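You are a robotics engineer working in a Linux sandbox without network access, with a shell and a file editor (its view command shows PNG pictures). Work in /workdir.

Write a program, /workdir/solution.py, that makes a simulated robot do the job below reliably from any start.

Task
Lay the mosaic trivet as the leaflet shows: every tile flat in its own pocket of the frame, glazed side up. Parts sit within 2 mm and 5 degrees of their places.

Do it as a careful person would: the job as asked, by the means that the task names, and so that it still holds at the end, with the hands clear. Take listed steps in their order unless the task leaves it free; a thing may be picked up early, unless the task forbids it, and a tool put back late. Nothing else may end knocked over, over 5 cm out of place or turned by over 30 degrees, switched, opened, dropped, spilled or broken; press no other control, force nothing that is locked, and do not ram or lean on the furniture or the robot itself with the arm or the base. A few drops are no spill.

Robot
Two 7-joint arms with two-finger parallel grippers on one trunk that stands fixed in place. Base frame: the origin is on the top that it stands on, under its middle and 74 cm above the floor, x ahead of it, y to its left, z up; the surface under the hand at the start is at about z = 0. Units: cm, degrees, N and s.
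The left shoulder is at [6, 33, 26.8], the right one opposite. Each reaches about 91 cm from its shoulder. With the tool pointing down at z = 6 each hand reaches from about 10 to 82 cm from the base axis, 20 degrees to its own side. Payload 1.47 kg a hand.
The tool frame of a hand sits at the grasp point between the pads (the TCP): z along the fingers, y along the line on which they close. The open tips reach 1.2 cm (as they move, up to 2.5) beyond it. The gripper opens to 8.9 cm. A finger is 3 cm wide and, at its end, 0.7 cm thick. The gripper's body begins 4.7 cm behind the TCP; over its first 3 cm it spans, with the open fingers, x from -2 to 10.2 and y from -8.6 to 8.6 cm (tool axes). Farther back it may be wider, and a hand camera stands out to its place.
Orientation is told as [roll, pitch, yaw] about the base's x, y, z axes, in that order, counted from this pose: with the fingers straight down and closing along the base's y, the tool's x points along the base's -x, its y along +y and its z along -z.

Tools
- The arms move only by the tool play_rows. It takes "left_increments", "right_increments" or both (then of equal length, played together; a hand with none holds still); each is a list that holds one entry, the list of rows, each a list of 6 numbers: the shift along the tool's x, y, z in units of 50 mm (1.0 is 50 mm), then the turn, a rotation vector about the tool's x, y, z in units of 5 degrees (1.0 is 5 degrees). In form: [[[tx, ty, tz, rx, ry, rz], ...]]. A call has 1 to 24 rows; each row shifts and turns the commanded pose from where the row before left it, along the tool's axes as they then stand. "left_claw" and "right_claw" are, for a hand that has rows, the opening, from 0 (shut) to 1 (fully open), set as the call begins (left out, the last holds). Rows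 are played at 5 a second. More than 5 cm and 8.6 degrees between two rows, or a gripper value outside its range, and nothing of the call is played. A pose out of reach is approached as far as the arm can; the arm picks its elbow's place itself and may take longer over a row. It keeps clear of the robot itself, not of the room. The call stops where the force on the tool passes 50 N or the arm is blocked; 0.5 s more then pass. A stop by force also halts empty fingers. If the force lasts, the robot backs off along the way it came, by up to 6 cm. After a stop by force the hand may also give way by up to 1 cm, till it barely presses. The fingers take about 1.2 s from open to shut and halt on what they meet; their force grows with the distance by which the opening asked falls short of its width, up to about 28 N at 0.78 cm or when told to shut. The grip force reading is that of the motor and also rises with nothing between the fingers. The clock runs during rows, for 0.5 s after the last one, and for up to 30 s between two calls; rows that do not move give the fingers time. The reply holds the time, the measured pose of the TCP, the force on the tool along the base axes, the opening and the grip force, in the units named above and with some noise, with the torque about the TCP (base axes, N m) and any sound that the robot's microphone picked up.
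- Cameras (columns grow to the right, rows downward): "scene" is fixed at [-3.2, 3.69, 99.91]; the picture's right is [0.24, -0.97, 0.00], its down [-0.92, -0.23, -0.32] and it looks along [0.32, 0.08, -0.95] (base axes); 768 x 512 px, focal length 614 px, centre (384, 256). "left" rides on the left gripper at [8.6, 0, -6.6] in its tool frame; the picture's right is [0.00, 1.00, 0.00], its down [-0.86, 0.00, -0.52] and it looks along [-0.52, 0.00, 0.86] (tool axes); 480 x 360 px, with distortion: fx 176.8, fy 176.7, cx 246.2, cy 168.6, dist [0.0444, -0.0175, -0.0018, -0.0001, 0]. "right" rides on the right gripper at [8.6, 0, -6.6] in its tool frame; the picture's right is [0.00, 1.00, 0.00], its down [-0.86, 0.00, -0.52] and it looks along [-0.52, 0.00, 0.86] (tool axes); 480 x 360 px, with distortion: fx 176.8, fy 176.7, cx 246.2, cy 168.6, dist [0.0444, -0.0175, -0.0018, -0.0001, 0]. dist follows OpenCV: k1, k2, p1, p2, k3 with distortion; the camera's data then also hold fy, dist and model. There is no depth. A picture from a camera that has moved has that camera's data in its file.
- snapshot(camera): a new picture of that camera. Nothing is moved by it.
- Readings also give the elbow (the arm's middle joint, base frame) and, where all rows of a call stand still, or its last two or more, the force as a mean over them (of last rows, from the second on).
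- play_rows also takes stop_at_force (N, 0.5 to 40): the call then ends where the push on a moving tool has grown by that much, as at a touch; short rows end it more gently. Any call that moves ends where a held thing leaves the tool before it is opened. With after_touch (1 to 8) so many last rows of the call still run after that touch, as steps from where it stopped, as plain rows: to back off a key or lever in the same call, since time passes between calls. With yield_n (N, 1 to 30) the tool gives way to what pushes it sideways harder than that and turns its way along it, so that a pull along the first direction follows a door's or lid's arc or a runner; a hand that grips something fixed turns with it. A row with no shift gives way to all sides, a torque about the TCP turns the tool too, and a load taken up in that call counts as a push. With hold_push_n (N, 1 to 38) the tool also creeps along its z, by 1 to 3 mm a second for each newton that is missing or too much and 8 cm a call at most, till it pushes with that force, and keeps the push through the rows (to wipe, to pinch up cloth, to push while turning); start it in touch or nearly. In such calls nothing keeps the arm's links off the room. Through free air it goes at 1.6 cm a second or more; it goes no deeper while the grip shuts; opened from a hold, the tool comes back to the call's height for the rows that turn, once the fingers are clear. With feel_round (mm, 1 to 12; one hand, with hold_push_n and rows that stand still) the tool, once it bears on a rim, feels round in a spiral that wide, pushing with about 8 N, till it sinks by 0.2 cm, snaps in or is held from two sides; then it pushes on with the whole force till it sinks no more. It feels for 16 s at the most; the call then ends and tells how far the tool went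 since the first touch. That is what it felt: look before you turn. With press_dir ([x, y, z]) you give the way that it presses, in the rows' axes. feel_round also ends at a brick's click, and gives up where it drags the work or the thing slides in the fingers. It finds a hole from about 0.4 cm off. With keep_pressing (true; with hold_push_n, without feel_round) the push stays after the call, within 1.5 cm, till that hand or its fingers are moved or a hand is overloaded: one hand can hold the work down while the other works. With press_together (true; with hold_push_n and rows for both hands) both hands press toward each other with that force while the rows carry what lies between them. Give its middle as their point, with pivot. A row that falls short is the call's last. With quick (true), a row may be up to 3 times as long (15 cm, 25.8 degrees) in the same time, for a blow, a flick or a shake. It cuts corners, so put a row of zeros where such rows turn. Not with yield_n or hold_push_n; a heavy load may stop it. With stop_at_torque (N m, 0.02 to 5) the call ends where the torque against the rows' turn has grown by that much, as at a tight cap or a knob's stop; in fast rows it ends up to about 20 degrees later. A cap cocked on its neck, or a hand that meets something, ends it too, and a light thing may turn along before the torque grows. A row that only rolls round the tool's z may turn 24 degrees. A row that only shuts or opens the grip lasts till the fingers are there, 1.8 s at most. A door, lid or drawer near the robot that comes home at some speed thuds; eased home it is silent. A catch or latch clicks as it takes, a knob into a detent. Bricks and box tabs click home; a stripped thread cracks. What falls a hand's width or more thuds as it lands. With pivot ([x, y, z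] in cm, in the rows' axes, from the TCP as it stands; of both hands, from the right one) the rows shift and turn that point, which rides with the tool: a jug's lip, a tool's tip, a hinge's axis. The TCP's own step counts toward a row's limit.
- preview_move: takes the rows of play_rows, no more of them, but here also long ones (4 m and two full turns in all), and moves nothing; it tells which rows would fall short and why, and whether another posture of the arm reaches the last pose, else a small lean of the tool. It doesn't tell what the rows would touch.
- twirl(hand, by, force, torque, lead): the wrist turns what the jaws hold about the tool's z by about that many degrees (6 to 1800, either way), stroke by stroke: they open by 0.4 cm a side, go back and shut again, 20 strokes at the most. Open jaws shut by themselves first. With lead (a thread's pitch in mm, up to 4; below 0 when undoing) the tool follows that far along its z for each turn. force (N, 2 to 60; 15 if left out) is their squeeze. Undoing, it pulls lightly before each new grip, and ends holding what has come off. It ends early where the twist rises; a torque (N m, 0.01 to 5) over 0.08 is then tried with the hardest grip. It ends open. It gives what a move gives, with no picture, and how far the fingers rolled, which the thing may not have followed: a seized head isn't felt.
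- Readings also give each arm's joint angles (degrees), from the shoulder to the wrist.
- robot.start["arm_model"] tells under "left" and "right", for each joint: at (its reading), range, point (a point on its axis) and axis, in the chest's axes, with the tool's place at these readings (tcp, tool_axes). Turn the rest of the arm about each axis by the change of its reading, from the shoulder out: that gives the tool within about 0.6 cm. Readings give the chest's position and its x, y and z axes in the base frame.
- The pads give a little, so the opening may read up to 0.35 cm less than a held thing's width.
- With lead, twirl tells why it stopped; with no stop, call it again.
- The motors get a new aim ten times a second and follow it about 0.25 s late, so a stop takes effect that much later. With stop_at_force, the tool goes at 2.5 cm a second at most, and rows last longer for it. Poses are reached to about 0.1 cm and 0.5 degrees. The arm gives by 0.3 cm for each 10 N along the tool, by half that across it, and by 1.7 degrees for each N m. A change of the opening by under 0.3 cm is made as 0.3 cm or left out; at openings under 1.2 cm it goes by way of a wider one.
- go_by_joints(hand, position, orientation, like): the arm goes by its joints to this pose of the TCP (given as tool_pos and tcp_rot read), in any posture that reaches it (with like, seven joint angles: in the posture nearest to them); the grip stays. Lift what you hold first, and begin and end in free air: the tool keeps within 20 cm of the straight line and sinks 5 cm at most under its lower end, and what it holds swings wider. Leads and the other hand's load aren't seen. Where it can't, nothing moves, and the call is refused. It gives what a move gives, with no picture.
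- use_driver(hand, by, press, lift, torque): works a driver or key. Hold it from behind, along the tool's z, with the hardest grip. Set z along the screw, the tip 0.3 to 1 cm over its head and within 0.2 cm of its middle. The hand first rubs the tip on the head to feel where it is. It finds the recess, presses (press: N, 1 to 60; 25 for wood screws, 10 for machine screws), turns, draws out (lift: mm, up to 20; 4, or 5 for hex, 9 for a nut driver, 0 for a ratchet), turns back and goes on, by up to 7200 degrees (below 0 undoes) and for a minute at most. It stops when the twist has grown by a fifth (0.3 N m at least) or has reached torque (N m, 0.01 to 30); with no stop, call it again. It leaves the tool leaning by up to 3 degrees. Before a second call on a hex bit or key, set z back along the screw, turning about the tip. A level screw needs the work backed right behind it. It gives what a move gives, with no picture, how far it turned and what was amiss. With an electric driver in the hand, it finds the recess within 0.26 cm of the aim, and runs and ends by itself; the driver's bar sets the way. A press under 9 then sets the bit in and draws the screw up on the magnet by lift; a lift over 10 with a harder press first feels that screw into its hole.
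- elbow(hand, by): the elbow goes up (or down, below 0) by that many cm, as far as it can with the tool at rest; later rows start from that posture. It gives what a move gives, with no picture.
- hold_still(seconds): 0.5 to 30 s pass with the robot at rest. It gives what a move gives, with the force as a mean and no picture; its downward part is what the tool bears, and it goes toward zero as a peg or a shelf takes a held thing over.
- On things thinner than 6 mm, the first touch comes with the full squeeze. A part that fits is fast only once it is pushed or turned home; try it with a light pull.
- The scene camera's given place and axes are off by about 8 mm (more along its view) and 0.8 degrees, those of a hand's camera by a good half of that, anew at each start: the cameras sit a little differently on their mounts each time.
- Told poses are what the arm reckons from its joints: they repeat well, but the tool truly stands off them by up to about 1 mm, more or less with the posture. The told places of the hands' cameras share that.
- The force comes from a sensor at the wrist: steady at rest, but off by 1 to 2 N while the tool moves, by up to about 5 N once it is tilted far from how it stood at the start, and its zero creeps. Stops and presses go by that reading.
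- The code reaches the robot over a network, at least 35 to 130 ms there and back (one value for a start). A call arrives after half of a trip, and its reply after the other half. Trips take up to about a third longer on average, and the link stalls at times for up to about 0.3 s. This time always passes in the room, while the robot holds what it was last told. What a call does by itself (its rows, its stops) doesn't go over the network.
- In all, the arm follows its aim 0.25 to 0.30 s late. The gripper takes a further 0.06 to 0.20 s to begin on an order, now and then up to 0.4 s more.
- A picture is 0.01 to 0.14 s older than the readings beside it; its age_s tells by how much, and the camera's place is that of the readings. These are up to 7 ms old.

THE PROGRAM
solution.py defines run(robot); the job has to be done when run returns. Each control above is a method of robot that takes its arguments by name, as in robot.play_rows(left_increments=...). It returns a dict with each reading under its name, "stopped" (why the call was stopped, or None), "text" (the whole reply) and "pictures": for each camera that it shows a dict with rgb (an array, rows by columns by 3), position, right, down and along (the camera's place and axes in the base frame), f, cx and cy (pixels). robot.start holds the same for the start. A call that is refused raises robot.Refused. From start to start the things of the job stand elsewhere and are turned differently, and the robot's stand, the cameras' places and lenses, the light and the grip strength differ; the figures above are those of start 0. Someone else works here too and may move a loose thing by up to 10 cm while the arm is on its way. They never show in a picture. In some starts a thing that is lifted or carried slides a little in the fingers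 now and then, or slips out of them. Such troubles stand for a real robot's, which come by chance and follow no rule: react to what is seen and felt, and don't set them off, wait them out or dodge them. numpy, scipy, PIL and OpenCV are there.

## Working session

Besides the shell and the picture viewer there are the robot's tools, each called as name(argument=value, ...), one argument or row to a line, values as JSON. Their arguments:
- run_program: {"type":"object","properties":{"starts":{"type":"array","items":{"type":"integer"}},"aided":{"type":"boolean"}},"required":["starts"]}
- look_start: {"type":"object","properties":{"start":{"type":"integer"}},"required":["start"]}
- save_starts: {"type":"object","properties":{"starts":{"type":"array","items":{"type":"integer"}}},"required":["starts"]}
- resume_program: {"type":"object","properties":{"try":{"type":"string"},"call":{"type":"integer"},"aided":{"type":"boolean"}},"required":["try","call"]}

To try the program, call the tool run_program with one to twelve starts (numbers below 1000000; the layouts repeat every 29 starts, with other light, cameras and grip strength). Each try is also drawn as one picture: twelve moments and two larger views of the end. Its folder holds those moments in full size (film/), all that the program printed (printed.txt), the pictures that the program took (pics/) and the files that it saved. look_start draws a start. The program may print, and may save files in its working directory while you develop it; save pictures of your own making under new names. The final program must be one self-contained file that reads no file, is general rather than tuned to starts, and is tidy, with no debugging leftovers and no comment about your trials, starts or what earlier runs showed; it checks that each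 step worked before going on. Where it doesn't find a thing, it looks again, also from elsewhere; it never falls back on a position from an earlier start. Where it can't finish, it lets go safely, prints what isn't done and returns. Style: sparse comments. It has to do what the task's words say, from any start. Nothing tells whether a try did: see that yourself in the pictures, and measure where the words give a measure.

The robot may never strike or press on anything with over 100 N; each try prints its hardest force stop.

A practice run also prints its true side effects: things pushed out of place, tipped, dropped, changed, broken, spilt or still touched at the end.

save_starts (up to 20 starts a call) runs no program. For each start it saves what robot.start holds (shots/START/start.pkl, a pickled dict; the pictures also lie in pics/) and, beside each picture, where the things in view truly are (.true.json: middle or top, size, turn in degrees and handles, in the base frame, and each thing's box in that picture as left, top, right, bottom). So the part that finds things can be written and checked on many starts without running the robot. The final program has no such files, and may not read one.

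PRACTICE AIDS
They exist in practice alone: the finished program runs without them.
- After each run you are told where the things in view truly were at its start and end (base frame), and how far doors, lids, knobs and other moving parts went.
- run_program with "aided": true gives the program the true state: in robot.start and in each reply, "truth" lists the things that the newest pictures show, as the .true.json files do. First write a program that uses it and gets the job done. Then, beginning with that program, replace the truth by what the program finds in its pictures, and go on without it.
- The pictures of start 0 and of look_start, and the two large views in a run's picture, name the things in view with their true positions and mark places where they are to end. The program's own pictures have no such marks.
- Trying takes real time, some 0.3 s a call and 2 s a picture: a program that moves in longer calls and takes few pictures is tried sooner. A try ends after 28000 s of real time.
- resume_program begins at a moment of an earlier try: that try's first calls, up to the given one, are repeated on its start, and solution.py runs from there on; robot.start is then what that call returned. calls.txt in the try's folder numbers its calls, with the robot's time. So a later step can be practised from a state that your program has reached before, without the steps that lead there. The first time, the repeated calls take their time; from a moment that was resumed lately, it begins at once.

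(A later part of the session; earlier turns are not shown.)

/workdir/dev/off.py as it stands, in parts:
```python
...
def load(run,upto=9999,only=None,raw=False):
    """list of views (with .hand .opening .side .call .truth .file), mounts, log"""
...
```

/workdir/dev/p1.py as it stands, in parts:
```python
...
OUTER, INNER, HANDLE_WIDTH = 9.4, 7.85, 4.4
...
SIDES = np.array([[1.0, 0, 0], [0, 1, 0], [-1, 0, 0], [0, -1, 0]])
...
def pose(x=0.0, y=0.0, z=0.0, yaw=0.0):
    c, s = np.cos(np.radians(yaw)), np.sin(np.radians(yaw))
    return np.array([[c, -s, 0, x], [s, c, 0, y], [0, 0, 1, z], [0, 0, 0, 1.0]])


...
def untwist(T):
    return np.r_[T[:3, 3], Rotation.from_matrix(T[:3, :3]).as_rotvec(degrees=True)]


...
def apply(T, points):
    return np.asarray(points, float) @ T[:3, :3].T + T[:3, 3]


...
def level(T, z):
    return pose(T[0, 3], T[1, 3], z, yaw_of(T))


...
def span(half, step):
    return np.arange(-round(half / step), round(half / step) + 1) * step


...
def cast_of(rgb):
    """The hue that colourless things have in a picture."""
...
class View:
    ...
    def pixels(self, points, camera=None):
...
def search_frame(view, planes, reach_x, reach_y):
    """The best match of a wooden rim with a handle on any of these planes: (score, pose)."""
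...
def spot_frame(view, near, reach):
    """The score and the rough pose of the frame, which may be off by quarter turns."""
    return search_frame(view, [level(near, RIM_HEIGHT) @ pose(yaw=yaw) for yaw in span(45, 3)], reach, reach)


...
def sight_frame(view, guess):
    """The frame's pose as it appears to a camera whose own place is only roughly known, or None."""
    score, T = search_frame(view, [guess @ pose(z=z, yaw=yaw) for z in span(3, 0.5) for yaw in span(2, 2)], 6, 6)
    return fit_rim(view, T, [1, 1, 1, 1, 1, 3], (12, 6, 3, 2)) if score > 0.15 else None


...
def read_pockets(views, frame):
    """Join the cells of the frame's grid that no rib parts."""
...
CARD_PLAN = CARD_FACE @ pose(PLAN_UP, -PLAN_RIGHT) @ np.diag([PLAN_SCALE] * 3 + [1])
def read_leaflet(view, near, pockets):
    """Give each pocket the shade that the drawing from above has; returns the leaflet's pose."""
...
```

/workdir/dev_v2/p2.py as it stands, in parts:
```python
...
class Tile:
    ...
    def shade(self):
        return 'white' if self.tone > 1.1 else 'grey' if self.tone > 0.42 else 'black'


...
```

```bash
cd /workdir && sed -n 1,340p dev/p4.py
```

```text
# ---------------------------------------------------------------- the job

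FLAT = [1, 1, 0.001, 0.001, 0.001, 10]
FEELER = 1.3
GRIP_DEPTH = 0.72
TAKE_LEAN, LEAVE_LEAN = -22, 65
HAND_OUTLINE = np.r_[grid((-1.5, 1.5), (-3.6, 3.6), (-2.5,)), grid((-2, 2), (-8.6, 8.6), (4.7,)),
                     grid((-10.2,), (-2.5, 2.5), (4.7,)), grid((-4.5, 4.5), (-7, 7), (7.7,))]
LOOKOUTS = [(36, 14), (36, -8), (36, 36), (28, 14), (44, 0), (36, -30)]
CALIBRATION_STANDS = [(82, -1, 0), (-8, -4, 5), (-50, -1, 0), (-100, -1, 0), (-170, -1, 0), (-8, 3, -5)]
PATIENCE = 14


def over(T, z, opening=FEELER, lean=0):
    """The hand's pose with its fingertips at height z above a place."""
    return level(T, z) @ tipped(pitch=lean) @ pose(z=tip_reach(opening))


def facing(T, z, ahead=0.0, heading=0.0, step=30):
    """Hand poses all round a place, those nearest to a heading first."""
    return [pose(*T[:2, 3], z, heading + turn) @ pose(ahead) for turn in sorted(range(-180, 180, step), key=abs)]


def tile_stand(arm, H, back):
    return arm.eye_over(H @ pose(-back, 0, 0, 8))


def finger_prints(H, width):
    """The ground that the fingertips need on their way down to grip this width."""
    ys = width / 2 + np.linspace(0.1, 1.4, 5)
    return apply(H, grid(np.linspace(-1.7, 1.7, 9), np.r_[ys, -ys]))


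def extent(cells, turn):
    """A tile's length and width as a hand turned by a multiple of 90 degrees meets them."""
    return 2 * np.roll(half_of(cells), turn // 90)


@dataclass
class Plan:
    """Who takes which tile where; the turns are the hand's, against the tile and against the pocket."""
    arm: Arm
    flipped: bool
    tile: Tile
    pocket: Pocket
    take_turn: int
    lay_turn: int
    look_back: float


class Job:
    def __init__(self, robot):
        self.robot = robot
        self.arms = [Arm(robot, 'left'), Arm(robot, 'right')]
        self.frame = self.leaflet = None
        self.pockets, self.trays, self.tiles, self.tried = [], [], [], []
        # The one tile that has left its known place and is not yet laid.
        self.stray = None
        self.lost_at, self.doubted = [], []
        self.headings = cycle((0, 45, -45, 20, -70))
        self.setbacks = self.searches = 0

    def open_pockets(self):
        return [p for p in self.pockets if not p.filled]

    def ready_arms(self):
        return [arm for arm in self.arms if arm.calibrated]

    def partner(self, arm):
        return self.arms[arm is self.arms[0]]

    def on_tray(self, T):
        return any(inside(T[:3, 3], *tray) for tray in self.trays)

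    # ---- where the hands can go

    def relief(self, points, without=None):
        """The height of what is known to lie at these points."""
        blocks = [(T @ pose(z=dz), half - inset) for T, half in self.trays
                  for dz, inset in ((0, -0.2), (TRAY_FLOOR - TRAY_RIM, 0.7))]
        blocks += [(self.leaflet @ pose(10, 0, 9), (10, CARD_WIDTH / 2))]
        blocks += [(self.frame, OUTER), (self.frame @ pose(OUTER), 3),
                   (self.frame @ pose(z=RIB_HEIGHT - POCKET_DEPTH), INNER - 0.1)]
        blocks += [(self.frame @ p.pose @ pose(z=0 if p.filled else -THICK), half_of(p.cells)) for p in self.pockets]
        blocks += [(t.pose, half_of(t.cells)) for t in self.tiles if t is not without]
        height = np.zeros(len(points))
        for T, half in blocks:
            height[inside(points, T, half)] = T[2, 3]
        return height

    def allows(self, arm, flipped, *poses):
        """Whether the arm reaches these poses, clear of the leaflet, the arms' bases and the camera's mast."""
        for T in poses:
            if not arm.reaches(T, flipped) or self.partner(arm).polar(T)[0] < (28 if flipped else 20.5):
                return False
            body = apply(T, HAND_OUTLINE)
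            own, other, mast = (np.linalg.norm(body[:, :2] - foot, axis=1).min()
                                for foot in (arm.base, self.partner(arm).base, 0))
            if own < 8.2 or other < np.interp(T[2, 3], (9, 13), (10.5, 15.5)) or mast < 4:
                return False
            if self.leaflet is not None:
                wrist = pose(*T[:3, 3], arm.polar(T)[1]) @ pose(7.6 if flipped else 0)
                body = np.r_[body, apply(wrist, grid((0, 5), (-7, 7), (21,)))]
                up, right, out = apply(np.linalg.inv(self.leaflet @ CARD_FACE), body).T
                if np.max([out, abs(right) - CARD_WIDTH / 2, up - CARD_HEIGHT], 0).min() < 1.2:
                    return False
        return True

    def has_room(self, tile, T, turn):
        """Whether the fingers would get down beside the tile if it lay at T."""
        prints = finger_prints(T @ pose(yaw=turn), extent(tile.cells, turn)[1])
        return self.relief(prints, tile).max() < T[2, 3] - 0.45

    def tries(self, H, within):
        return sum(apart(T, H) < within and abs(wrap(yaw_of(T) - yaw_of(H), 180)) < 30 for T in self.tried)

    def effort(self, arm, flipped):
        near = arm.polar(pose(*LOOKOUTS[0]) if self.frame is None else self.frame)[0] < 42
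        return 2 * (arm is not self.arm) + 4 * (flipped != arm.flipped) + 2 * (flipped != near)

    def engage(self, arm, flipped):
        self.partner(arm).park()
        if arm.flipped != flipped or arm.cramped():
            print('posture', arm.side, flipped, arm.joints)
            arm.park(flipped)
        self.arm = arm

    def travel(self, goal, opening=None):
        """Go to a pose, passing above everything on the table."""
        arm = self.arm
        up, across = (pose(z=max(0, TRAVEL - T[2, 3])) @ T for T in (arm.aim, goal))
        arm.move(up, across, opening=opening, rest=2)
        arm.raise_elbow()
        if across[2, 3] > goal[2, 3]:
            arm.move(goal, step=0.5, stop_at_force=5)

    def reach(self, choices, arms=None, postures=(True, False), shift=(0, 0, 0)):
        """Engage the handiest arm for these poses; returns those that it may go to and shift from."""
        allowed = {way: [H for H in choices if self.allows(*way, H, pose(*shift) @ H)]
                   for way in product(arms or self.ready_arms() or self.arms, postures)}
        ways = [way for way in allowed if allowed[way]]
        if not ways:
            raise OutOfReach('no arm reaches the place')
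        way = min(ways, key=lambda way: self.effort(*way) - 7 * min(len(allowed[way]) / len(choices), 0.6)
                  + 3 * (way[0].polar(choices[0])[0] > 58))
        self.engage(*way)
        return allowed[way]

    def visit(self, choices, arms=None, opening=None):
        goal = self.reach(choices, arms)[0]
        self.travel(goal, opening)
        return goal

    def feel(self, T, top):
        """The height at which the fingertips, which hover above, meet a surface."""
        if not self.arm.touch(over(T, top - 0.45)):
            raise Setback('nothing was felt where a surface was seen')
        return self.arm.tips()

    # ---- finding things

    def find_frame(self):
        places = [pose(x, y) for x, y in LOOKOUTS]
        for place in places if self.frame is None else [self.frame] + places:
            self.visit(facing(place, 24, -6, 8), opening=FULL_OPEN)
            view = self.arm.look()
            score, frame = spot_frame(view, place, 24)
            frame = sight_frame(view, frame) if score > 0.3 else None
            if frame is not None:
                self.frame = level(toward_handle([view], frame), RIM_HEIGHT)
                print('found frame', untwist(frame), round(score, 2))
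                self.note_trays(view, self.frame)
                return
        raise Setback('the frame is nowhere to be seen')

    def note_trays(self, view, place):
        """Keep the first sight of each tray until there is one from straight above."""
        for tray in spot_trays(view, level(place, TRAY_RIM)):
            others = [t for t in self.trays if apart(t[0], tray[0]) > 20]
            if len(others) == len(self.trays) or apart(tray[0], place) < 11:
                self.trays = others + [tray]

    def view_frame(self, arms=None):
        self.visit(facing(self.frame, 14, 2, 8 + 25 * (self.setbacks % 3)), arms, FULL_OPEN)
        view = self.arm.look()
        self.refit_frame(view)
        return view

    def refit_frame(self, view):
        frame = fit_rim(view, pose(z=self.arm.rise) @ self.frame, [1, 1, 0.03, 0.1, 0.1, 3])
        if frame is None:
            raise Setback('the frame has moved')
        print('  frame', untwist(frame))
        self.frame = level(frame, RIM_HEIGHT)

    def calibrate(self, arm):
        """Learn how the hand's camera sits by viewing the frame from several sides and touching its rim."""
        self.visit(facing(self.frame, 15, -1, -8), [arm], 3.0)
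        views = [arm.look()]
        guess = spot_frame(views[0], self.frame, 14)[1]
        for turn, x, y in CALIBRATION_STANDS:
            stand = level(guess, 8) @ pose(yaw=turn + 20 * (self.setbacks % 3)) @ pose(x, y)
            if self.allows(arm, arm.flipped, stand):
                self.visit([stand], [arm])
                views.append(arm.look())
        frames = [sight_frame(view, guess) for view in views]
        print('calib', len(views), [T is not None for T in frames])
        views, frames = ([item for item, T in zip(items, frames) if T is not None] for items in (views, frames))
        if (np.diff(sorted(yaw_of(view.hand) for view in views)) > 20).sum() < 2:
            raise Setback('the frame was not seen from enough sides')
        mount, frame = fit_mount(views, frames, arm.mount)
        frame = toward_handle(views, frame)
        spots = facing(frame, RIM_HEIGHT + 3.1, 0.5 - OUTER, yaw_of(frame) + 90 * self.setbacks, 90)
        arm.rise = self.feel(self.visit(spots, [arm], FEELER), RIM_HEIGHT) - RIM_HEIGHT
        arm.lift(TRAVEL)
        if abs(arm.rise) > 0.25:
            raise Setback("the frame's rim was not felt at its height")
        arm.mount, self.frame = pose(z=arm.rise) @ mount, frame
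        views.append(self.view_frame([arm]))
        self.pockets = self.pockets or read_pockets(views, frame)
        arm.calibrated = True
        print('mount', untwist(arm.mount), untwist(frame), 'rise', arm.rise)
        LOG.append(('mount', arm.side, (arm.mount, self.frame)))

    def study_leaflet(self):
        middle = np.median([T[:2, 3] for T in [self.frame] + [tray for tray, _ in self.trays]], 0)
        near = pose(middle[0] + 17, self.frame[1, 3])
        for x, y, z in ((-4, -12, 17), (-4, -3, 17), (-4, -21, 17), (-12, -12, 14), (-6, 8, 17), (3, -12, 29)):
            with suppress(Setback):
                self.visit(facing(near @ pose(x, y), z)[:3], opening=FULL_OPEN)
                self.leaflet = read_leaflet(self.arm.look(), near, self.pockets)
                return
        raise Setback('the leaflet cannot be read')

    def survey(self, place, heading):
        arms = [min(self.ready_arms(), key=lambda arm: arm.polar(place)[0])]
        self.visit(facing(place, 20, -3, heading)[:3] + facing(pose(4) @ place, 22, -5, heading), arms, FULL_OPEN)
        view = self.arm.look()
        self.note_trays(view, place)
        tiles = spot_tiles(view, level(place, TRAY_FLOOR + THICK), 20)
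        print('survey', place[:2, 3], heading, [(t.cells, round(t.tone, 2), round(t.score, 1)) for t in tiles])
        for tile in tiles:
            middle, eye = tile.pose[:3, 3], view.camera[:3, 3]
            if not self.on_tray(tile.pose):
                tile.pose[:3, 3] = eye + (middle - eye) * (eye[2] - THICK) / (eye[2] - middle[2])
            behind = inside(middle, self.leaflet @ pose(20), (20, CARD_WIDTH / 2 + 2))
            if not (behind or inside(middle, self.frame, OUTER + 0.5) or shows_back(view, tile)):
                self.tiles = [t for t in self.tiles if apart(t.pose, tile.pose) > 2] + [tile]

    def take_stock(self):
        """Find a tile for each open pocket; if some are missing, look from other sides and farther out."""
        self.tiles, self.stray = [], None
        for x, y in [(0, 0), (0, 0)] + [(-13, 0), (13, 0), (0, 13), (0, -13)] * (self.setbacks > 3):
            heading = next(self.headings)
            trays = sorted((T for T, _ in self.trays), key=lambda T: self.arm.polar(T)[0])
            beside = [pose(y=side) @ self.frame for side in (26, -26)] * (len(trays) < 2)
            for place in trays + beside + self.lost_at:
                with suppress(OutOfReach):
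                    self.survey(pose(x, y) @ place, heading)
                missing = (Counter((p.cells, p.shade) for p in self.open_pockets())
                           - Counter((t.cells, t.shade) for t in self.tiles))
                if not missing:
                    return
        cells, shade = min(missing)
        places = self.lost_at + [self.frame] + trays
        self.stray = Tile(cells, places[self.searches % len(places)], shade)
        self.searches += 1
        raise Setback(f'a tile is missing ({SIZES[cells]}, {shade})')

    # ---- one tile

    def plan(self, cells):
        best = (np.inf, None)
        for tile, take_turn in product(self.tiles, range(0, 360, 90)):
            take = over(tile.pose @ pose(yaw=take_turn), tile.pose[2, 3] - GRIP_DEPTH)
            tries = self.tries(take, 1.5)
            if tile.cells != cells or tries > 1 or not self.has_room(tile, tile.pose, take_turn):
                continue
            length, width = extent(cells, take_turn)
            for pocket, lay_turn in product(self.open_pockets(), range(0, 360, 90)):
                if not pocket.takes(tile) or extent(cells, lay_turn)[1] != width:
                    continue
                seat = self.frame @ pocket.pose @ pose(yaw=lay_turn)
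                lay = over(seat, seat[2, 3] - GRIP_DEPTH)
                crowded = self.relief(finger_prints(lay, width - 0.5)).max()
                for arm, flipped, back in product(self.ready_arms(), (True, False), (length / 2 - 0.7, 4.6)):
                    cost = (self.effort(arm, flipped) + 10 * tries + 1.2 * crowded + 1.5 * (back > 4) + 0.1 * width
                            + (abs(yaw_of(take)) + abs(yaw_of(lay))) / 180 + 3 * (abs(arm.polar(take)[1]) > 50))
                    if cost < best[0] and self.allows(arm, flipped, take, lay, self.frame_stand(arm, lay),
                                                      tile_stand(arm, take, back)):
                        best = (cost, Plan(arm, flipped, tile, pocket, take_turn, lay_turn, back))
        return best[1]

    def frame_stand(self, arm, lay):
        return arm.eye_over(pose(*self.frame[:3, 3], yaw_of(lay) + 6) @ pose(1.1 - OUTER))

    def take(self, plan):
        """Look at the tile closely, feel its top and grip it; returns its pose in the hand."""
        arm, tile, turn = plan.arm, plan.tile, pose(yaw=plan.take_turn)
        width = extent(tile.cells, plan.take_turn)[1]
        self.tried.append(tile.pose @ turn)
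        self.engage(arm, plan.flipped)
        self.travel(tile_stand(arm, tile.pose @ turn, plan.look_back), FEELER)
        view = arm.look()
        near = [t for t in spot_tiles(view, pose(z=arm.rise) @ tile.pose, 1.2) if t.cells == tile.cells]
        skew = tile.skew_to(near[0].pose) if near else 90
        if abs(skew) > 15:
            raise Setback('the tile is no longer where it was')
        T, share = fit_tile([view], tile.cells, pose(*near[0].pose[:3, 3], yaw_of(tile.pose) + skew), FLAT)
        print('  look', untwist(T)[[0, 1, 5]], round(share, 2), tile.shade, round(tile.tone, 2), round(near[0].tone, 2), round(near[0].score, 1))
        self.tiles.remove(tile)
        self.stray = tile
        if share < 0.6:
            raise Setback('the tile is not clear to see')
        H = T @ turn
        self.travel(over(H, T[2, 3] + 0.6))
        top = self.feel(H, T[2, 3])
        if abs(top - T[2, 3]) > 0.2:
            raise Setback('the tile does not lie flat')
        arm.move(over(H, top + 0.25), rest=0)
        arm.grip(width + 0.7)
        if arm.touch(over(H, top - GRIP_DEPTH, width), 3) and arm.tips() > top - 0.45:
            raise Setback('the fingers do not get down beside the tile')
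        self.close_on(width, 0.2)
        x, _, z = between(arm.hand, level(T, top))[:3, 3]
        print('  top', round(top, 2), 'held', np.r_[x, _, z + tip_reach(width)], arm.opening)
        arm.lift(TRAVEL)
        return pose(x, 0, z, -plan.take_turn)

    def close_on(self, width, within):
        self.arm.grip(0)
        if abs(self.arm.opening - width) > within:
            raise Setback('the fingers did not close on the tile')
        self.arm.held_width = self.arm.opening

    def lay(self, plan, held):
        """Lower the tile till it sits or the fingers rest on its neighbours, and let it sink the rest."""
        arm, pocket = plan.arm, plan.pocket
        turn = pose(yaw=plan.lay_turn - plan.take_turn) @ np.linalg.inv(held)
```

```bash
cd /workdir && sed -n 341,700p dev/p4.py
```

```text
        arm.move(self.frame_stand(arm, self.frame @ pocket.pose @ turn), step=2.5, rest=2)
        view = arm.look()
        view.hide(corners_of(pocket.cells, arm.hand @ held, 0.3))
        self.refit_frame(view)
        home = pose(z=arm.rise) @ self.frame @ pocket.pose @ turn
        home = home @ FAULT(self)
        arm.move(level(home, TRAVEL), home @ pose(z=1.8), step=2.5)
        for again in (True, True, True, False):
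            arm.touch(home @ pose(z=-0.2))
            x, y, z = between(home, arm.hand)[:3, 3]
            print('  peck', np.r_[x, y, z], arm.push)
            if z < RIB_HEIGHT - 0.1 or max(abs(x), abs(y)) < 0.05 or not again:
                break
            arm.move(home @ pose(z=z + 0.3))
        if arm.tips() - arm.rise > LAID_HEIGHT + 0.17:
            raise Setback('the tile does not go into its pocket')
        self.stray.pose = self.frame @ pocket.pose
        self.release(LAID_HEIGHT + 0.9)
        self.bed(pocket)

    def release(self, height):
        arm = self.arm
        arm.held_width = 0.0
        arm.grip(arm.opening + 0.5)
        arm.move(pose(z=0.4) @ arm.aim, over(arm.aim, height), step=0.5)

    def bed(self, pocket):
        """Feel whether the tile lies flat in its pocket; if it has caught on a rib, pinch it to the middle."""
        arm, seat = self.arm, pose(z=self.arm.rise) @ self.frame @ pocket.pose
        top = seat[2, 3]
        for turn in (0, 90, None):
            arm.grip(FEELER)
            proud = self.feel(pose(*seat[:3, 3], yaw_of(arm.aim)), top) - top
            print('  seated', round(proud, 2))
            arm.lift(TRAVEL)
            if proud < 0.12:
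                pocket.filled, self.stray, self.doubted = True, None, []
                self.setbacks = self.searches = 0
                return
            if turn is None or proud > POCKET_DEPTH + 0.1:
                raise Setback('the tile does not lie flat in its pocket')
            print('PINCH', turn, round(proud, 2))
            width = extent(pocket.cells, turn)[1]
            stands = [over(H, top + 0.8, width) for H in facing(seat, 0, 0, wrap(yaw_of(seat) + turn, 180), 180)]
            arm.touch(over(self.visit(stands, [arm], width + 1.3), top + 0.08, width))
            arm.grip(width - 0.1)
            self.release(top + 0.9)

    # ---- setting things right

    def put_down(self, lean=0):
        """Leave the held tile on the emptiest spot of a tray, if possible where both arms reach."""
        arm = self.arm
        height = min(arm.tips(), TRAVEL + 3)

        def merit(H):
            room = min([apart(H, t.pose) - np.hypot(*half_of(t.cells)) for t in self.tiles] + [5])
            shared = 2 * all(28 < a.polar(H)[0] for a in self.arms) + all(a.polar(H)[0] < 64 for a in self.arms)
            inward = unit(between(H, self.frame)[:3, 3])[0] * abs(H[1, 0])
            return room + shared + 3 * inward * bool(lean) - apart(H, arm.hand) / 100 - abs(yaw_of(H)) / 500

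        spots = [H for tray, half in self.trays for x, y, _ in grid(span(half - 5, 1), span(half - 5, 1))
                 for H in facing(tray @ pose(x, y), 0, step=90)]
        spot = next((H for H in sorted(spots, key=merit, reverse=True)
                     if self.allows(arm, arm.flipped, over(H, THICK, lean=lean))), arm.aim)
        with suppress(FellShort):
            self.travel(over(spot, height))
            arm.move(over(spot, height, lean=lean))
            print('  lean', lean, untwist(spot), arm.joints)
        for _ in range(8):
            if arm.touch(pose(z=-1.4) @ arm.aim):
                break
        print('  down', apply(arm.hand, (0, 0, -tip_reach(arm.opening))), arm.push)
        self.stray.pose = arm.hand @ pose(z=-tip_reach(arm.opening))
        self.tried = [T for T in self.tried if apart(T, self.stray.pose) > 3]
        self.release(TRAVEL)

    def let_go(self):
        arm = self.arm
        if not arm.held_width and arm.aim[2, 3] < TRAVEL - 1:
            arm.grip(min(arm.opening + 0.5, FULL_OPEN))
        with suppress(FellShort, Stopped):
            arm.lift(TRAVEL if arm.held_width else TRAVEL + 2)
        if arm.held_width:
            self.put_down()

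    def draw_frame_clear(self):
        """If the frame has been left too near an arm's base, draw it away by its handle, no farther than needed."""
        def room(x):
            return min(arm.polar(pose(x) @ self.frame @ p.pose)[0] for arm, p in product(self.arms, self.pockets))

        if room(0) < 17.3:
            self.view_frame()
            self.drag_frame(pose(next(x for x in np.arange(0.5, 30, 0.1) if room(x) > 17.8)))

    def drag_frame(self, shift):
        hold = over(self.frame @ pose(OUTER + 1.9), 0.4, HANDLE_WIDTH)
        self.reach([hold], shift=shift[:3, 3])
        self.travel(pose(z=RIM_HEIGHT) @ hold, HANDLE_WIDTH + 1.2)
        if self.arm.touch(hold, 3):
            raise Setback("the fingers do not get down beside the frame's handle")
        self.arm.grip(HANDLE_WIDTH - 0.6)
        print('DRAG', shift[0, 3], self.arm.opening)
        self.arm.move(shift @ hold, step=0.4, stop_at_force=12)
        self.release(TRAVEL)
        self.frame = shift @ self.frame
        self.view_frame()

    def note_place(self, T):
        """Remember where a tile was left, along with the last such places off the trays."""
        self.lost_at = [T] + [P for P in self.lost_at if apart(P, T) > 6 and not self.on_tray(P)][:2]

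    def locate_stray(self):
        """Look from all sides at where the stray tile was last; returns whether it was found."""
        tile, views = self.stray, []
        rings = [facing(tile.pose, 12, ahead, 10 + 25 * self.setbacks, 90) for ahead in (3, 8, -2)]
        self.reach(sum(rings, []))
        arm = self.arm
        for stands in sorted(zip(*rings), key=lambda stands: arm.wrist_turn(stands[0], arm.flipped)):
            if any(self.allows(arm, arm.flipped, stand) for stand in stands):
                self.visit(stands, [arm], FULL_OPEN)
                views.append(arm.look())
        LOG.append(('stray', None, (tile.cells, tile.pose, self.frame, self.trays, [(t.cells, t.pose) for t in self.tiles], [(p.cells, p.pose, p.shade, p.filled) for p in self.pockets], len(views))))
        T, score = StraySearch(views, tile, 12 if self.searches else 7, self.relief, self.doubted).best()
        if tilt_of(T) < 50:
            T = fit_tile(views, tile.cells, T, [1, 1, 1, 10, 10, 10], (3, 2, 1.5))[0]
        print('STRAY', tile.cells, len(views), untwist(T)[:3], round(tilt_of(T)), round(score, 2))
        middle = apply(T, [(0, 0, -THICK / 2)])
        if score < max(0.35, 0.5 - 0.03 * self.setbacks) or middle[0, 2] < self.relief(middle)[0]:
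            return False
        tile.pose = T
        return True

    def fetch_stray(self):
        """Take a step toward getting the stray tile flat and glazed side up; returns whether none is left."""
        tile = self.stray
        found = self.locate_stray()
        if not self.searches:
            self.note_place(tile.pose)
        if not found or tilt_of(tile.pose) < 8 and tile.pose[2, 3] < TRAY_FLOOR + THICK + 0.2:
            return True
        low = tilt_of(tile.pose) < 25 and tile.pose[2, 3] < LAID_HEIGHT + 0.45
        for pocket in self.open_pockets() if low and self.setbacks % 2 else []:
            seat = self.frame @ pocket.pose
            if pocket.takes(tile) and apart(seat, tile.pose) < 0.5 and abs(tile.skew_to(seat)) < 8:
                self.visit([over(H, LAID_HEIGHT + 1.1) for H in facing(seat, 0, 0, wrap(yaw_of(seat), 90), 90)],
                           opening=FEELER)
                self.bed(pocket)
                return True
        self.free(tile)
        return False

    def free(self, tile):
        """Get a tile that cannot be laid from where it is to a better place."""
        self.stray, self.tiles = tile, [t for t in self.tiles if t is not tile]
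        T, flat = tile.upper_face()[0], abs(wrap(tilt_of(tile.pose), 180)) < 8
        if self.hemmed_in(tile) and self.widen_gap(T) and not flat:
            return
        if flat and self.hemmed_in(tile) and self.setbacks % 4 < 3:
            self.slide(tile, level(T, T[2, 3]))
        else:
            self.relocate(tile)

    def hemmed_in(self, tile):
        T = tile.upper_face()[0]
        if self.on_tray(T):
            return not any(self.has_room(tile, T, turn) for turn in (0, 90))
        return self.grasps(tile)[0][2] < 0.55

    def widen_gap(self, T):
        """Shift the frame away from a tile that has fallen beside it; returns whether there was room to."""
        x, y, _ = between(self.frame, T)[:3, 3]
        if abs(x) > OUTER + 2.5 or not OUTER < abs(y) < OUTER + 3 or self.on_tray(T):
            return False
        away, steps = -np.sign(y), np.arange(0.2, 4, 0.2)
        ground = self.relief(apply(self.frame, grid(span(OUTER, 0.5), away * (OUTER + steps))))
        room = 0.2 * np.cumprod(ground.reshape(-1, len(steps)).max(0) == 0).sum()
        if room > 0.7:
            self.drag_frame(pose(*away * room * self.frame[:3, 1]))
        return room > 0.7

    def make_way(self, cells):
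        """Move one of the tiles that are due, none of which can be laid as it lies, and plan again."""
        shades = [p.shade for p in self.open_pockets() if p.cells == cells]
        due = [t for t in self.tiles if t.cells == cells and t.shade in shades]
        self.free(due[self.setbacks % len(due)])
        self.take_stock()
        plan = self.plan(cells)
        if plan is None:
            raise Setback('the fingers get no hold of the tiles that are due')
        return plan

    def slide(self, tile, T):
        """Slide a tile under the fingertips, by the shortest open way, to where they can get round it."""
        outline = apply(T, border_of(tile.cells, 7, 1)[0])
        lengths, ways = np.arange(1, 24, 0.5), []
        for heading in range(0, 360, 2):
            shifts = np.outer(lengths, pose(yaw=heading)[:3, 0])
            ground = self.relief((outline + shifts[:, None]).reshape(-1, 3)).reshape(len(lengths), -1)
            rubs = np.cumsum((ground > T[2, 3] - THICK + 0.3).mean(1) ** 2)
            ends = T[:3, 3] + shifts
            to_leaflet = -apply(np.linalg.inv(self.leaflet), ends)[:, 0]
            to_base = np.min([np.linalg.norm(ends[:, :2] - arm.base, axis=1) for arm in self.arms], 0)
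            ways += zip(lengths + 200 * rubs + 3 * np.maximum(0, 9 - to_leaflet) + 1000 * (to_base < 19.5), shifts)
        for _, shift in sorted(ways, key=lambda way: way[0]):
            if any(all(self.has_room(tile, pose(*(shift - back * unit(shift))) @ T, turn) for back in (0, 0.8))
                   for turn in (0, 90)):
                break
        tips = grid(span(1.8, 0.3), span(1.5, 0.3))
        stands = sorted(facing(T, T[2, 3], 0, wrap(yaw_of(T), 15), 15), key=lambda H: sum(
            (self.relief(apply(H, tips) + share * shift) > T[2, 3] - 0.15).sum() for share in (0, 0.5, 1)))
        print('SLIDE', T[:3, 3], shift)
        H = self.reach([over(H, T[2, 3] + 0.6) for H in stands[:8]], shift=shift)[0]
        arm = self.arm
        self.travel(H, 0.6)
        if self.feel(H, T[2, 3]) - arm.rise > T[2, 3] + 0.25:
            raise Setback('the fingertips do not get down to the tile')
        arm.play([arm.aim] * 3 + arm.way(arm.aim, pose(*shift) @ arm.aim, 0.4), hold_push_n=5)
        arm.aim, tile.pose = arm.hand, pose(*shift) @ T
        self.note_place(tile.pose)
        with suppress(Stopped):
            arm.lift(TRAVEL)

    def grasps(self, tile):
        """Ways to grip a tile however it lies, those with most hold first: (fingertips' pose, width, hold)."""
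        (face, half), upended, grasps = tile.upper_face(), tilt_of(tile.pose) > 55, []
        for turn in range(0, 360, 90):
            length, width = 2 * np.roll(half[:2], turn // 90)
            for shift in span(length / 2 + 0.4, 0.2):
                T = face @ pose(yaw=turn) @ pose(shift)
                H = pose(*apply(T, (0, 0, -half[2] / 2)), yaw_of(T @ pose(yaw=90)) - 90)
                pads = np.clip([-1, 1], -length / 2 - shift, length / 2 - shift)
                edge = apply(T, grid(pads, (-width / 2, width / 2)))[:, 2].reshape(2, 2).max(0).min()
                floors = [self.relief(finger_prints(H @ pose(x), width)).max() for x in (0, -0.3, 0.3)]
                hold = np.clip(edge - floors, 0, 0.7).mean()
                cost = (0.3 * abs(shift) / length + 0.5 * abs(T[2, 1]) + 0.3 * self.tries(H, 0.3) - hold
                        + upended * (0.3 * between(H, tile.pose)[0, 2] - 0.03 * width) + abs(yaw_of(H)) / 2000)
                grasps.append((cost, level(H, max(floors[0] - 0.2, edge - 1.2, H[2, 3] - 0.6)), width, hold))
        return [grasp[1:] for grasp in sorted(grasps, key=lambda grasp: grasp[0])]

    def holds(self, tile):
        """The grasps that an arm can reach: (fingertips' pose, hand's pose, width, whether to roll the tile)."""
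        tilt, grasps = tilt_of(tile.pose), self.grasps(tile)
        for tips, width, hold in grasps[:12 * (tilt > 55)]:
            H = over(tips, tips[2, 3], width, TAKE_LEAN * (tilt > 160 and hold > 0.65))
            rolled = tilt_of(tipped(pitch=LEAVE_LEAN) @ between(H, tile.pose))
            if rolled < min(105, tilt - 30) and any(self.allows(arm, False, H) for arm in self.ready_arms()):
                yield tips, H, width, True
        for tips, width, _ in grasps:
            H = over(tips, tips[2, 3], width)
            if any(self.allows(*way, H) for way in product(self.ready_arms(), (True, False))):
                yield tips, H, width, False
        raise OutOfReach('no arm reaches the tile')

    def relocate(self, tile):
        """Take a tile to a tray; if it is upended, the hand leans so as to roll it by a quarter turn."""
        tips, H, width, rolls = next(self.holds(tile))
        print('RELOCATE', tips[:3, 3], round(yaw_of(H)), round(tilt_of(H)), width, rolls)
        self.tried.append(tips)
        self.doubted.append(tips[:2, 3])
        self.reach([H], postures=(False,) if rolls else (True, False))
        self.travel(pose(z=corners_of(tile.cells, tile.pose)[:, 2].max() + 0.9 - tips[2, 3]) @ H, width + 0.9)
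        if self.arm.touch(H, 2):
            self.arm.move(pose(z=0.15) @ self.arm.aim)
        self.close_on(width, 0.5)
        self.doubted = []
        self.arm.lift(TRAVEL + 2 * tile.upper_face()[1][2])
        held = between(H, tile.pose)[:3, :3]
        self.put_down(LEAVE_LEAN * rolls)
        tile.pose[:3, :3] = tile.pose[:3, :3] @ held

    # ---- the whole

    def inspect(self):
        """Check by eye which laid tiles are still in their pockets; returns whether their shades are right."""
        view, lights = self.view_frame(), []
        for pocket in self.pockets:
            colour = np.percentile(view.colours(face_of(pocket.cells, self.frame @ pocket.pose)), 70, axis=0)
            pocket.filled = pocket.filled and colourless(colour)
            if pocket.filled:
                lights.append((colour.mean(), SHADES.index(pocket.shade)))
        return (np.diff([shade for _, shade in sorted(lights)]) >= 0).all()

    def work(self):
        """Go on with the job from whatever state it is in."""
        self.let_go()
        self.find_frame()
        for arm in self.arms:
            if not arm.calibrated and (self.setbacks < 4 or not self.pockets):
                self.calibrate(arm)
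            if self.leaflet is None:
                self.study_leaflet()
            self.draw_frame_clear()
        if any(pocket.filled for pocket in self.pockets):
            self.inspect()
        if self.stray and self.setbacks % 5 and not any(self.fetch_stray() for _ in range(6)):
            raise Setback('a stray tile does not come to lie flat')
        self.take_stock()
        while self.open_pockets():
            cells = min(p.cells for p in self.open_pockets())
            plan = self.plan(cells) or self.make_way(cells)
            print('PLAN', plan.arm.side, plan.flipped, plan.tile.cells, plan.tile.shade, plan.tile.pose[:2, 3], plan.pocket.pose[:2, 3], plan.take_turn, plan.lay_turn, plan.ahead)
            self.lay(plan, self.take(plan))
        if not self.inspect() or self.open_pockets():
            raise Setback('the mosaic does not look like the leaflet')

    def persist(self):
        """Work, and start afresh after each setback; returns what came of it."""
        while True:
            try:
                self.work()
                return 'The mosaic is laid.'
            except (Setback, self.robot.Refused) as trouble:
                print(f'Setback: {trouble}')
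                if isinstance(trouble, Slip):
                    self.stray.pose = self.arm.hand
                self.setbacks += 1
                if self.setbacks >= PATIENCE:
                    left = ', '.join(f'{SIZES[p.cells]} {p.shade}' for p in self.open_pockets()) or 'none'
                    return f'Not done: {trouble}. Tiles still to lay: {left if self.pockets else "all"}.'

    def stand_clear(self):
        for step in [self.let_go] + [arm.park for arm in self.arms]:
            with suppress(Setback, self.robot.Refused):
                step()


def run(robot):
    job = Job(robot)
    try:
        print(job.persist())
    finally:
        job.stand_clear()
```

```bash
cd /workdir && sed -i 's/plan.lay_turn, plan.ahead)/plan.lay_turn, plan.look_back)/' dev/p4.py && head -30 runs/020_start18/trace.txt; ls runs | tr '\n' ' '
```

```text
[2] posture left True [26.0, 2.7, 9.3, 108.0, -0.4, 69.4, -144.4]
[6] found frame [28.939  9.585  2.124 -0.031  0.097  0.097] 0.75
[19] calib 6 [True, True, True, True, True, True]
[19] fit [ 0.365  0.365  0.189 -0.191  0.121  0.068  0.573  0.346  0.065  0.   ] [0.044 0.031 0.016 0.082 0.098 0.082] 0.9698046181172292 []
[19] fit [ 0.383  0.362  0.19  -0.197  0.112  0.045  0.576  0.355  0.079 -0.771] [0.045 0.042 0.018 0.085 0.096 0.079] 0.9742033383915023 [16, 16, 16, 16, 16, 16]
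[25]   frame [29.479 10.048  2.091 -0.016  0.022  0.174]
[25] mount [ -8.283   0.343   6.621 109.631 109.481  30.811] [29.477 10.069  2.1    0.     0.     0.17 ] rise -0.008769230769230862
[25] posture left False [21.8, 11.0, 22.2, 119.6, 174.9, -50.2, 54.7]
[33] posture right False [-85.3, -13.5, 31.7, 117.0, 7.2, 74.9, 159.1]
[45] calib 5 [True, True, True, True, True]
[45] fit [-0.068 -0.467 -0.143  0.411  0.238  0.124 -0.58   0.115  0.064  0.   ] [0.025 0.02  0.02  0.04  0.077 0.139] 0.9675324675324676 []
[45] fit [-0.045 -0.47  -0.142  0.405  0.201  0.172 -0.574  0.123 -0.    -0.683] [0.029 0.02  0.018 0.044 0.074 0.13 ] 0.9686346863468634 [16, 16, 16, 16, 16]
[51]   frame [29.476 10.039  2.128  0.013  0.008  0.007]
[51] mount [ -9.116   0.041   6.563 110.169 109.838  30.373] [29.483 10.02   2.1    0.     0.     0.08 ] rise 0.0036923076923072173
[53] survey [29.196 35.236] 0 [((2, 1), 1.18, 10.5), ((2, 1), 1.16, 8.3), ((1, 1), 0.91, 6.0), ((2, 2), 0.93, 5.0), ((1, 1), 0.22, 4.3), ((1, 1), 0.26, 4.1)]
[55] survey [29.476 36.039] 0 [((2, 1), 1.1, 9.6), ((2, 1), 1.1, 6.4), ((1, 1), 0.96, 6.3), ((1, 1), 0.25, 4.9), ((1, 1), 0.29, 4.6), ((2, 2), 0.96, 4.6)]
[57] survey [ 29.476 -15.961] 0 [((1, 1), 1.18, 10.5), ((2, 1), 0.84, 5.4), ((2, 2), 1.11, 3.8), ((2, 1), 0.26, 3.8), ((1, 1), 0.88, 3.4), ((2, 2), 0.28, 3.3), ((1, 1), 0.9, 3.0), ((1, 1), 0.87, 2.9), ((2, 1), 0.29, 2.8)]
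[61] survey [ 29.776 -15.961] 45 [((1, 1), 1.22, 10.6), ((1, 1), 0.89, 5.0), ((2, 2), 1.2, 4.8), ((2, 1), 0.26, 4.5), ((1, 1), 0.92, 4.4), ((2, 1), 0.83, 4.1), ((1, 1), 0.89, 4.0), ((2, 1), 0.23, 2.7), ((2, 2), 0.27, 2.3)]
[64] survey [29.196 35.236] 45 [((2, 1), 1.14, 9.9), ((2, 1), 1.14, 7.4), ((1, 1), 0.94, 5.7), ((2, 2), 0.84, 5.0), ((1, 1), 0.23, 4.3)]
[64] Setback: a small white tile is missing
[65] posture right False [-87.7, -42.2, 138.5, 71.0, 27.2, 76.2, -52.7]
[71] found frame [29.341 10.02   2.2   -0.06  -0.344  0.06 ] 0.7
[78] STRAY (1, 1) 3 [37.68  17.445  3.326] 84 -0.17 0.29
[81] survey [ 29.776 -16.261] -45 [((1, 1), 1.25, 9.2), ((2, 1), 0.83, 6.5), ((2, 2), 1.2, 6.1), ((1, 1), 0.86, 5.0), ((1, 1), 0.87, 4.8), ((1, 1), 0.89, 4.4), ((2, 1), 0.24, 3.9), ((2, 2), 0.25, 2.0), ((2, 1), 0.25, 1.7)]
[81] posture right False [-132.2, 35.7, 173.9, 153.1, -4.0, 62.8, -90.2]
[87] survey [29.196 35.236] -45 [((2, 1), 1.15, 9.7), ((2, 1), 1.16, 7.4), ((1, 1), 0.92, 5.7), ((2, 2), 0.83, 4.8), ((1, 1), 0.23, 4.3)]
[87] posture right False [-81.2, -47.7, 124.9, 69.5, 37.8, 80.8, -57.6]
[93] survey [29.476 10.039] -45 [((1, 1), 0.26, 6.6), ((2, 1), 1.16, 4.9), ((2, 2), 1.22, 4.6), ((2, 1), 0.83, 2.9)]
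[93] posture right False [-50.3, -19.4, 108.5, 112.5, 20.7, 62.5, -85.4]
[98] survey [ 29.776 -15.961] 20 [((1, 1), 1.22, 10.3), ((2, 1), 0.79, 5.2), ((2, 2), 1.16, 4.1), ((2, 1), 0.24, 4.0), ((1, 1), 0.85, 3.5), ((1, 1), 0.86, 3.3), ((1, 1), 0.82, 2.9), ((2, 1), 0.28, 2.7), ((2, 2), 0.26, 2.6)]
003_start2 004_start0 005_start2 006_start0 007_start0 008_start12 008_start21 008_start27 008_start28 009_start12 009_start21 009_start27 009_start28 010_start21 010_start28 010_start32 010_start35 011_start0 012_start0 013_start0 014_start0 014_start1 014_start2 014_start3 015_start1 015_start2 015_start3 016_start1 016_start3 017_start1 017_start2 017_start3 018_start12 018_start14 018_start18 018_start2 018_start21 018_start28 018_start3 018_start4 019_start14 019_start18 019_start2 020_start18 020_start3 020_start36 020_start37 020_start38 020_start39 020_start4 020_start41 021_start42 021_start43 021_start44 021_start45 021_start46 021_start47 022_start100 022_start101 022_start102 022_start103 022_start104 022_start105 022_start106 022_start107 022_start108 022_start109 023_start12 023_start2 023_start21 023_start3 024_start12 024_start18 024_start2 024_start28 025_start43 025_start45 025_start46 025_start47 025_start48 025_start49 026_start17 026_start20 026_start43 026_start46 026_start48 026_start49 027_start17 027_start43 028_start17 028_start43 028_start44 028_start45 028_start48 029_start43 029_start44 029_start45 029_start46 029_start49 030_start110 030_start111 030_start112 030_start113 030_start114 030_start115 030_start116 030_start117 030_start118 030_start119 031_start111 031_start119 032_start111 032_start119 032_start12 032_start17 032_start36 032_start39 032_start4 032_start44 033_start119 033_start120 033_start121 033_start122 033_start123 033_start124 033_start125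 033_start126 033_start127 033_start128 033_start129 039_start1001 039_start1028 039_start1058 039_start1082 039_start1098 039_start119 039_start120 039_start23 
```

```bash
cd /workdir/dev && time python reg.py 039_start1058 020_start18 2>&1 | grep -v '^fit' | head -40
```

```text
039_start1058 236.0
   as is: 0.74 z-0.3 y0 tr1 7/7 FAIL the views of the frame disagree
   bright: 0.74 z-0.3 y0 tr1 7/7 FAIL the views of the frame disagree
   bright cold: 0.74 z-0.3 y0 tr1 7/7 FAIL the views of the frame disagree
   bright warm: 0.67 z-0.2 y0 tr1 7/7 FAIL the views of the frame disagree
   dim: 0.75 z-0.4 y0 tr1 7/7 FAIL the views of the frame disagree
   dim blur: 0.76 z-0.4 y0 tr1 7/7 [-8.38  0.61  6.55] [29.52  5.    0.22] P18
020_start18 160.0
   as is: 0.92 z2.1 y0 tr1 6/6 [-8.29  0.35  6.63] [29.48 10.06  0.1 ] P18 FAIL the leaflet does not match the pockets
   bright: 0.72 z-0.1 y0 tr1 6/6 FAIL the views of the frame disagree
   bright cold: 0.82 z2.3 y0 tr1 6/6 FAIL the views of the frame disagree
   bright warm: 0.64 z-0.2 y0 tr1 6/6 FAIL the views of the frame disagree
   dim: 0.92 z2.1 y0 tr1 6/6 [-8.29  0.35  6.63] [29.48 10.07  0.12] P18 FAIL the leaflet does not match the pockets
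   dim blur: 0.91 z2.2 y0 tr1 6/6 [-8.29  0.35  6.63] [29.48 10.06  0.15] P18 FAIL the leaflet does not match the pockets
real	0m25.713s
user	0m28.010s
sys	0m0.279s
```

```bash
cd /workdir/dev && cat > t1.py <<'E'
from reg import *
views,mounts,log=load('020_start18',75)
L=[v for v in views if v.side=='left']
print([(v.call,round(v.hand[2,3])) for v in L])
F=mounts['left'][1]
cal=[v for v in L if v.call<26 and v.call>6]
P=read_pockets(cal,F)
for v in L:
    if abs(v.hand[2,3]-17)<.4:
        near=pose(F[0,3]+17.5,F[1,3])
        for g,o in ((8,.4),(4,.35),(6,.4)):
            red,_,blue=cv2.split(v.rgb); v.woody=(np.clip((red - blue) / (red + blue + 20) * g - o, 0, 1) - 0.4) * v.seen
            feet = [near @ pose(yaw=yaw) @ pose(x) for yaw in span(30, 5) for x in span(13, 0.65)]
            score, plan = search_frame(v, [foot @ CARD_PLAN for foot in feet], 0.8, 44)
            print(v.call,g,score,untwist(level(plan @ np.linalg.inv(CARD_PLAN), 0)))
            try: print(untwist(read_leaflet(v,near,P)), ''.join(p.shade[0] for p in P))
            except Setback as e: print(e)
        print(v.file)
E
python t1.py
```

```text
[(6, 24), (8, 15), (10, 8), (12, 8), (14, 8), (16, 8), (19, 8), (25, 14), (30, 17), (32, 17)]
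30 8 0.6232097744941711 [45.124 20.487  0.     0.     0.     0.   ]
the leaflet does not match the pockets
30 4 0.6711377501487732 [45.49  20.677  0.     0.     0.     0.   ]
the leaflet does not match the pockets
30 6 0.6820905208587646 [45.49  20.677  0.     0.     0.     0.   ]
the leaflet does not match the pockets
/workdir/runs/020_start18/pics/040_left.png
32 8 0.8281446695327759 [45.124 20.487  0.     0.     0.     0.   ]
[46.017 20.64   0.     0.     0.    -1.495] bwwggbgbgwwbwgwbgb
32 4 0.8619621992111206 [45.49  20.487  0.     0.     0.     0.   ]
[46.016 20.64   0.     0.     0.    -1.492] bwwggbgbgwwbwgwbgb
32 6 0.8642079830169678 [45.49  20.487  0.     0.     0.     0.   ]
[46.016 20.64   0.     0.     0.    -1.492] bwwggbgbgwwbwgwbgb
/workdir/runs/020_start18/pics/042_left.png
```

```bash
cd /workdir/dev && cat > t2.py <<'E'
from reg import *
views,mounts,log=load('039_start1058',25,raw=True)
L=[v for v in views if v.side=='left']
print([(v.call,round(v.hand[2,3]),v.file) for v in L])
ims=[cv2.resize(cv2.imread(v.file),None,fx=1.5,fy=1.5,interpolation=cv2.INTER_CUBIC) for v in L[:4]]
cv2.imwrite('/workdir/v/a.png',np.vstack([np.hstack(ims[:2]),np.hstack(ims[2:])]))
E
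python t2.py
```

```text
[(6, 24, '/workdir/runs/039_start1058/pics/008_left.png'), (8, 15, '/workdir/runs/039_start1058/pics/010_left.png'), (10, 8, '/workdir/runs/039_start1058/pics/013_left.png'), (12, 8, '/workdir/runs/039_start1058/pics/015_left.png'), (14, 8, '/workdir/runs/039_start1058/pics/018_left.png'), (17, 8, '/workdir/runs/039_start1058/pics/021_left.png'), (19, 8, '/workdir/runs/039_start1058/pics/024_left.png'), (22, 8, '/workdir/runs/039_start1058/pics/028_left.png'), (25, 24, '/workdir/runs/039_start1058/pics/032_left.png')]
```

View /workdir/v/a.png

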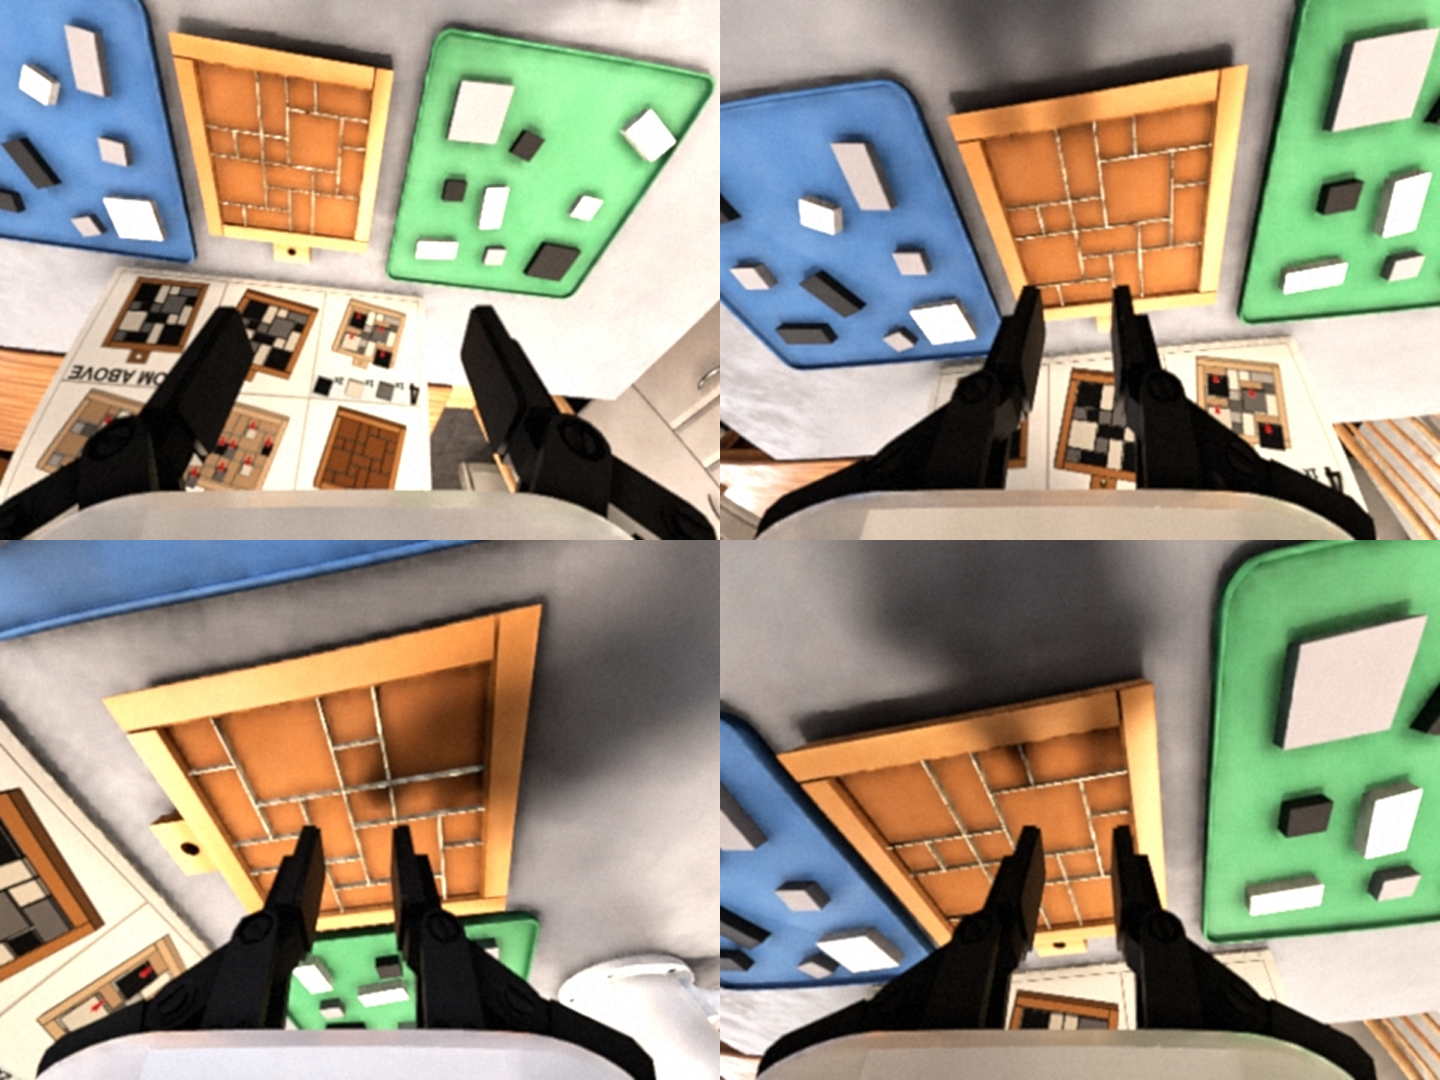

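```bash
cd /workdir/dev && cat > t2.py <<'E'
from reg import *
views,mounts,log=load('039_start1058',24,raw=True)
L=[v for v in views if v.side=='left']
ims=[]
s,T0=spot_frame(L[0],pose(36,14),24); g=spot_frame(L[1],T0,14)[1]
for i,v in enumerate(L):
    guess=T0 if i==0 else g
    score,C=search_frame(v, [guess @ pose(z=z, yaw=yaw) for z in span(3, 0.5) for yaw in span(2, 2)], 6, 6)
    T=sight_frame(v,guess)
    print(v.call, cast_of(np.float32(v.lens['rgb'])), round(score,2), untwist(C), untwist(T))
    im=np.ascontiguousarray(v.rgb[...,::-1].clip(0,255).astype(np.uint8))
    w=cv2.cvtColor(((v.woody+.4)*255).astype(np.uint8),cv2.COLOR_GRAY2BGR)
    ring=np.concatenate([s*OUTER+np.cross([0,0,1],s)*np.linspace(-9.4,9.4,30)[:,None] for s in SIDES])
    for p in v.pixels(apply(T,ring)): cv2.circle(im,tuple(int(x) for x in p),1,(0,0,255),-1)
    for p in v.pixels(apply(C,ring)): cv2.circle(w,tuple(int(x) for x in p),1,(0,0,255),-1)
    ims.append(np.vstack([im,w]))
cv2.imwrite('/workdir/v/a.png',np.vstack([np.hstack(ims[:4]),np.hstack(ims[4:8])]))
v=L[0]; print(v.lens['rgb'][165,200],v.lens['rgb'][35,190],v.lens['rgb'][100,248],v.lens['rgb'][70,210],v.lens['rgb'][180,230], v.lens['rgb'][10,200])
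E
python t2.py
```

```text
6 [1.084 0.995 0.926] 0.77 [29.2  3.6  0.6  0.   0.   0. ] [29.209  3.095 -0.295  0.332 -0.853  0.702]
8 [1.069 0.989 0.947] 0.61 [28.8  4.4  2.1  0.   0.   0. ] [29.174  4.642  2.242 -0.536 -0.54   0.6  ]
10 [1.065 0.988 0.95 ] 0.58 [29.6  4.4  1.6  0.   0.   0. ] [29.44   4.644  1.1    0.645  0.135  0.316]
12 [1.064 0.989 0.952] 0.53 [28.8  4.4  2.1  0.   0.   0. ] [29.092  4.726  2.119 -0.611 -1.053  1.505]
14 [1.061 0.989 0.955] 0.55 [28.8  4.8  2.1  0.   0.   0. ] [28.917  4.911  2.162 -0.268 -0.541  0.599]
17 [1.067 0.991 0.946] 0.59 [29.172  5.213  2.1    0.     0.     2.   ] [29.021  5.384  2.144 -0.348 -0.718  0.455]
19 [1.069 0.989 0.945] 0.62 [29.6  5.6  2.1  0.   0.   0. ] [29.708  5.528  2.12  -0.018  0.072  0.406]
22 [1.078 0.991 0.938] 0.46 [29.2    4.414  2.1    0.     0.     2.   ] [29.132  4.502  2.167  0.237 -0.047  0.617]
[253 248 155] [221 166 103] [254 253 173] [201 145 103] [250 233 221] [186 171 162]
```

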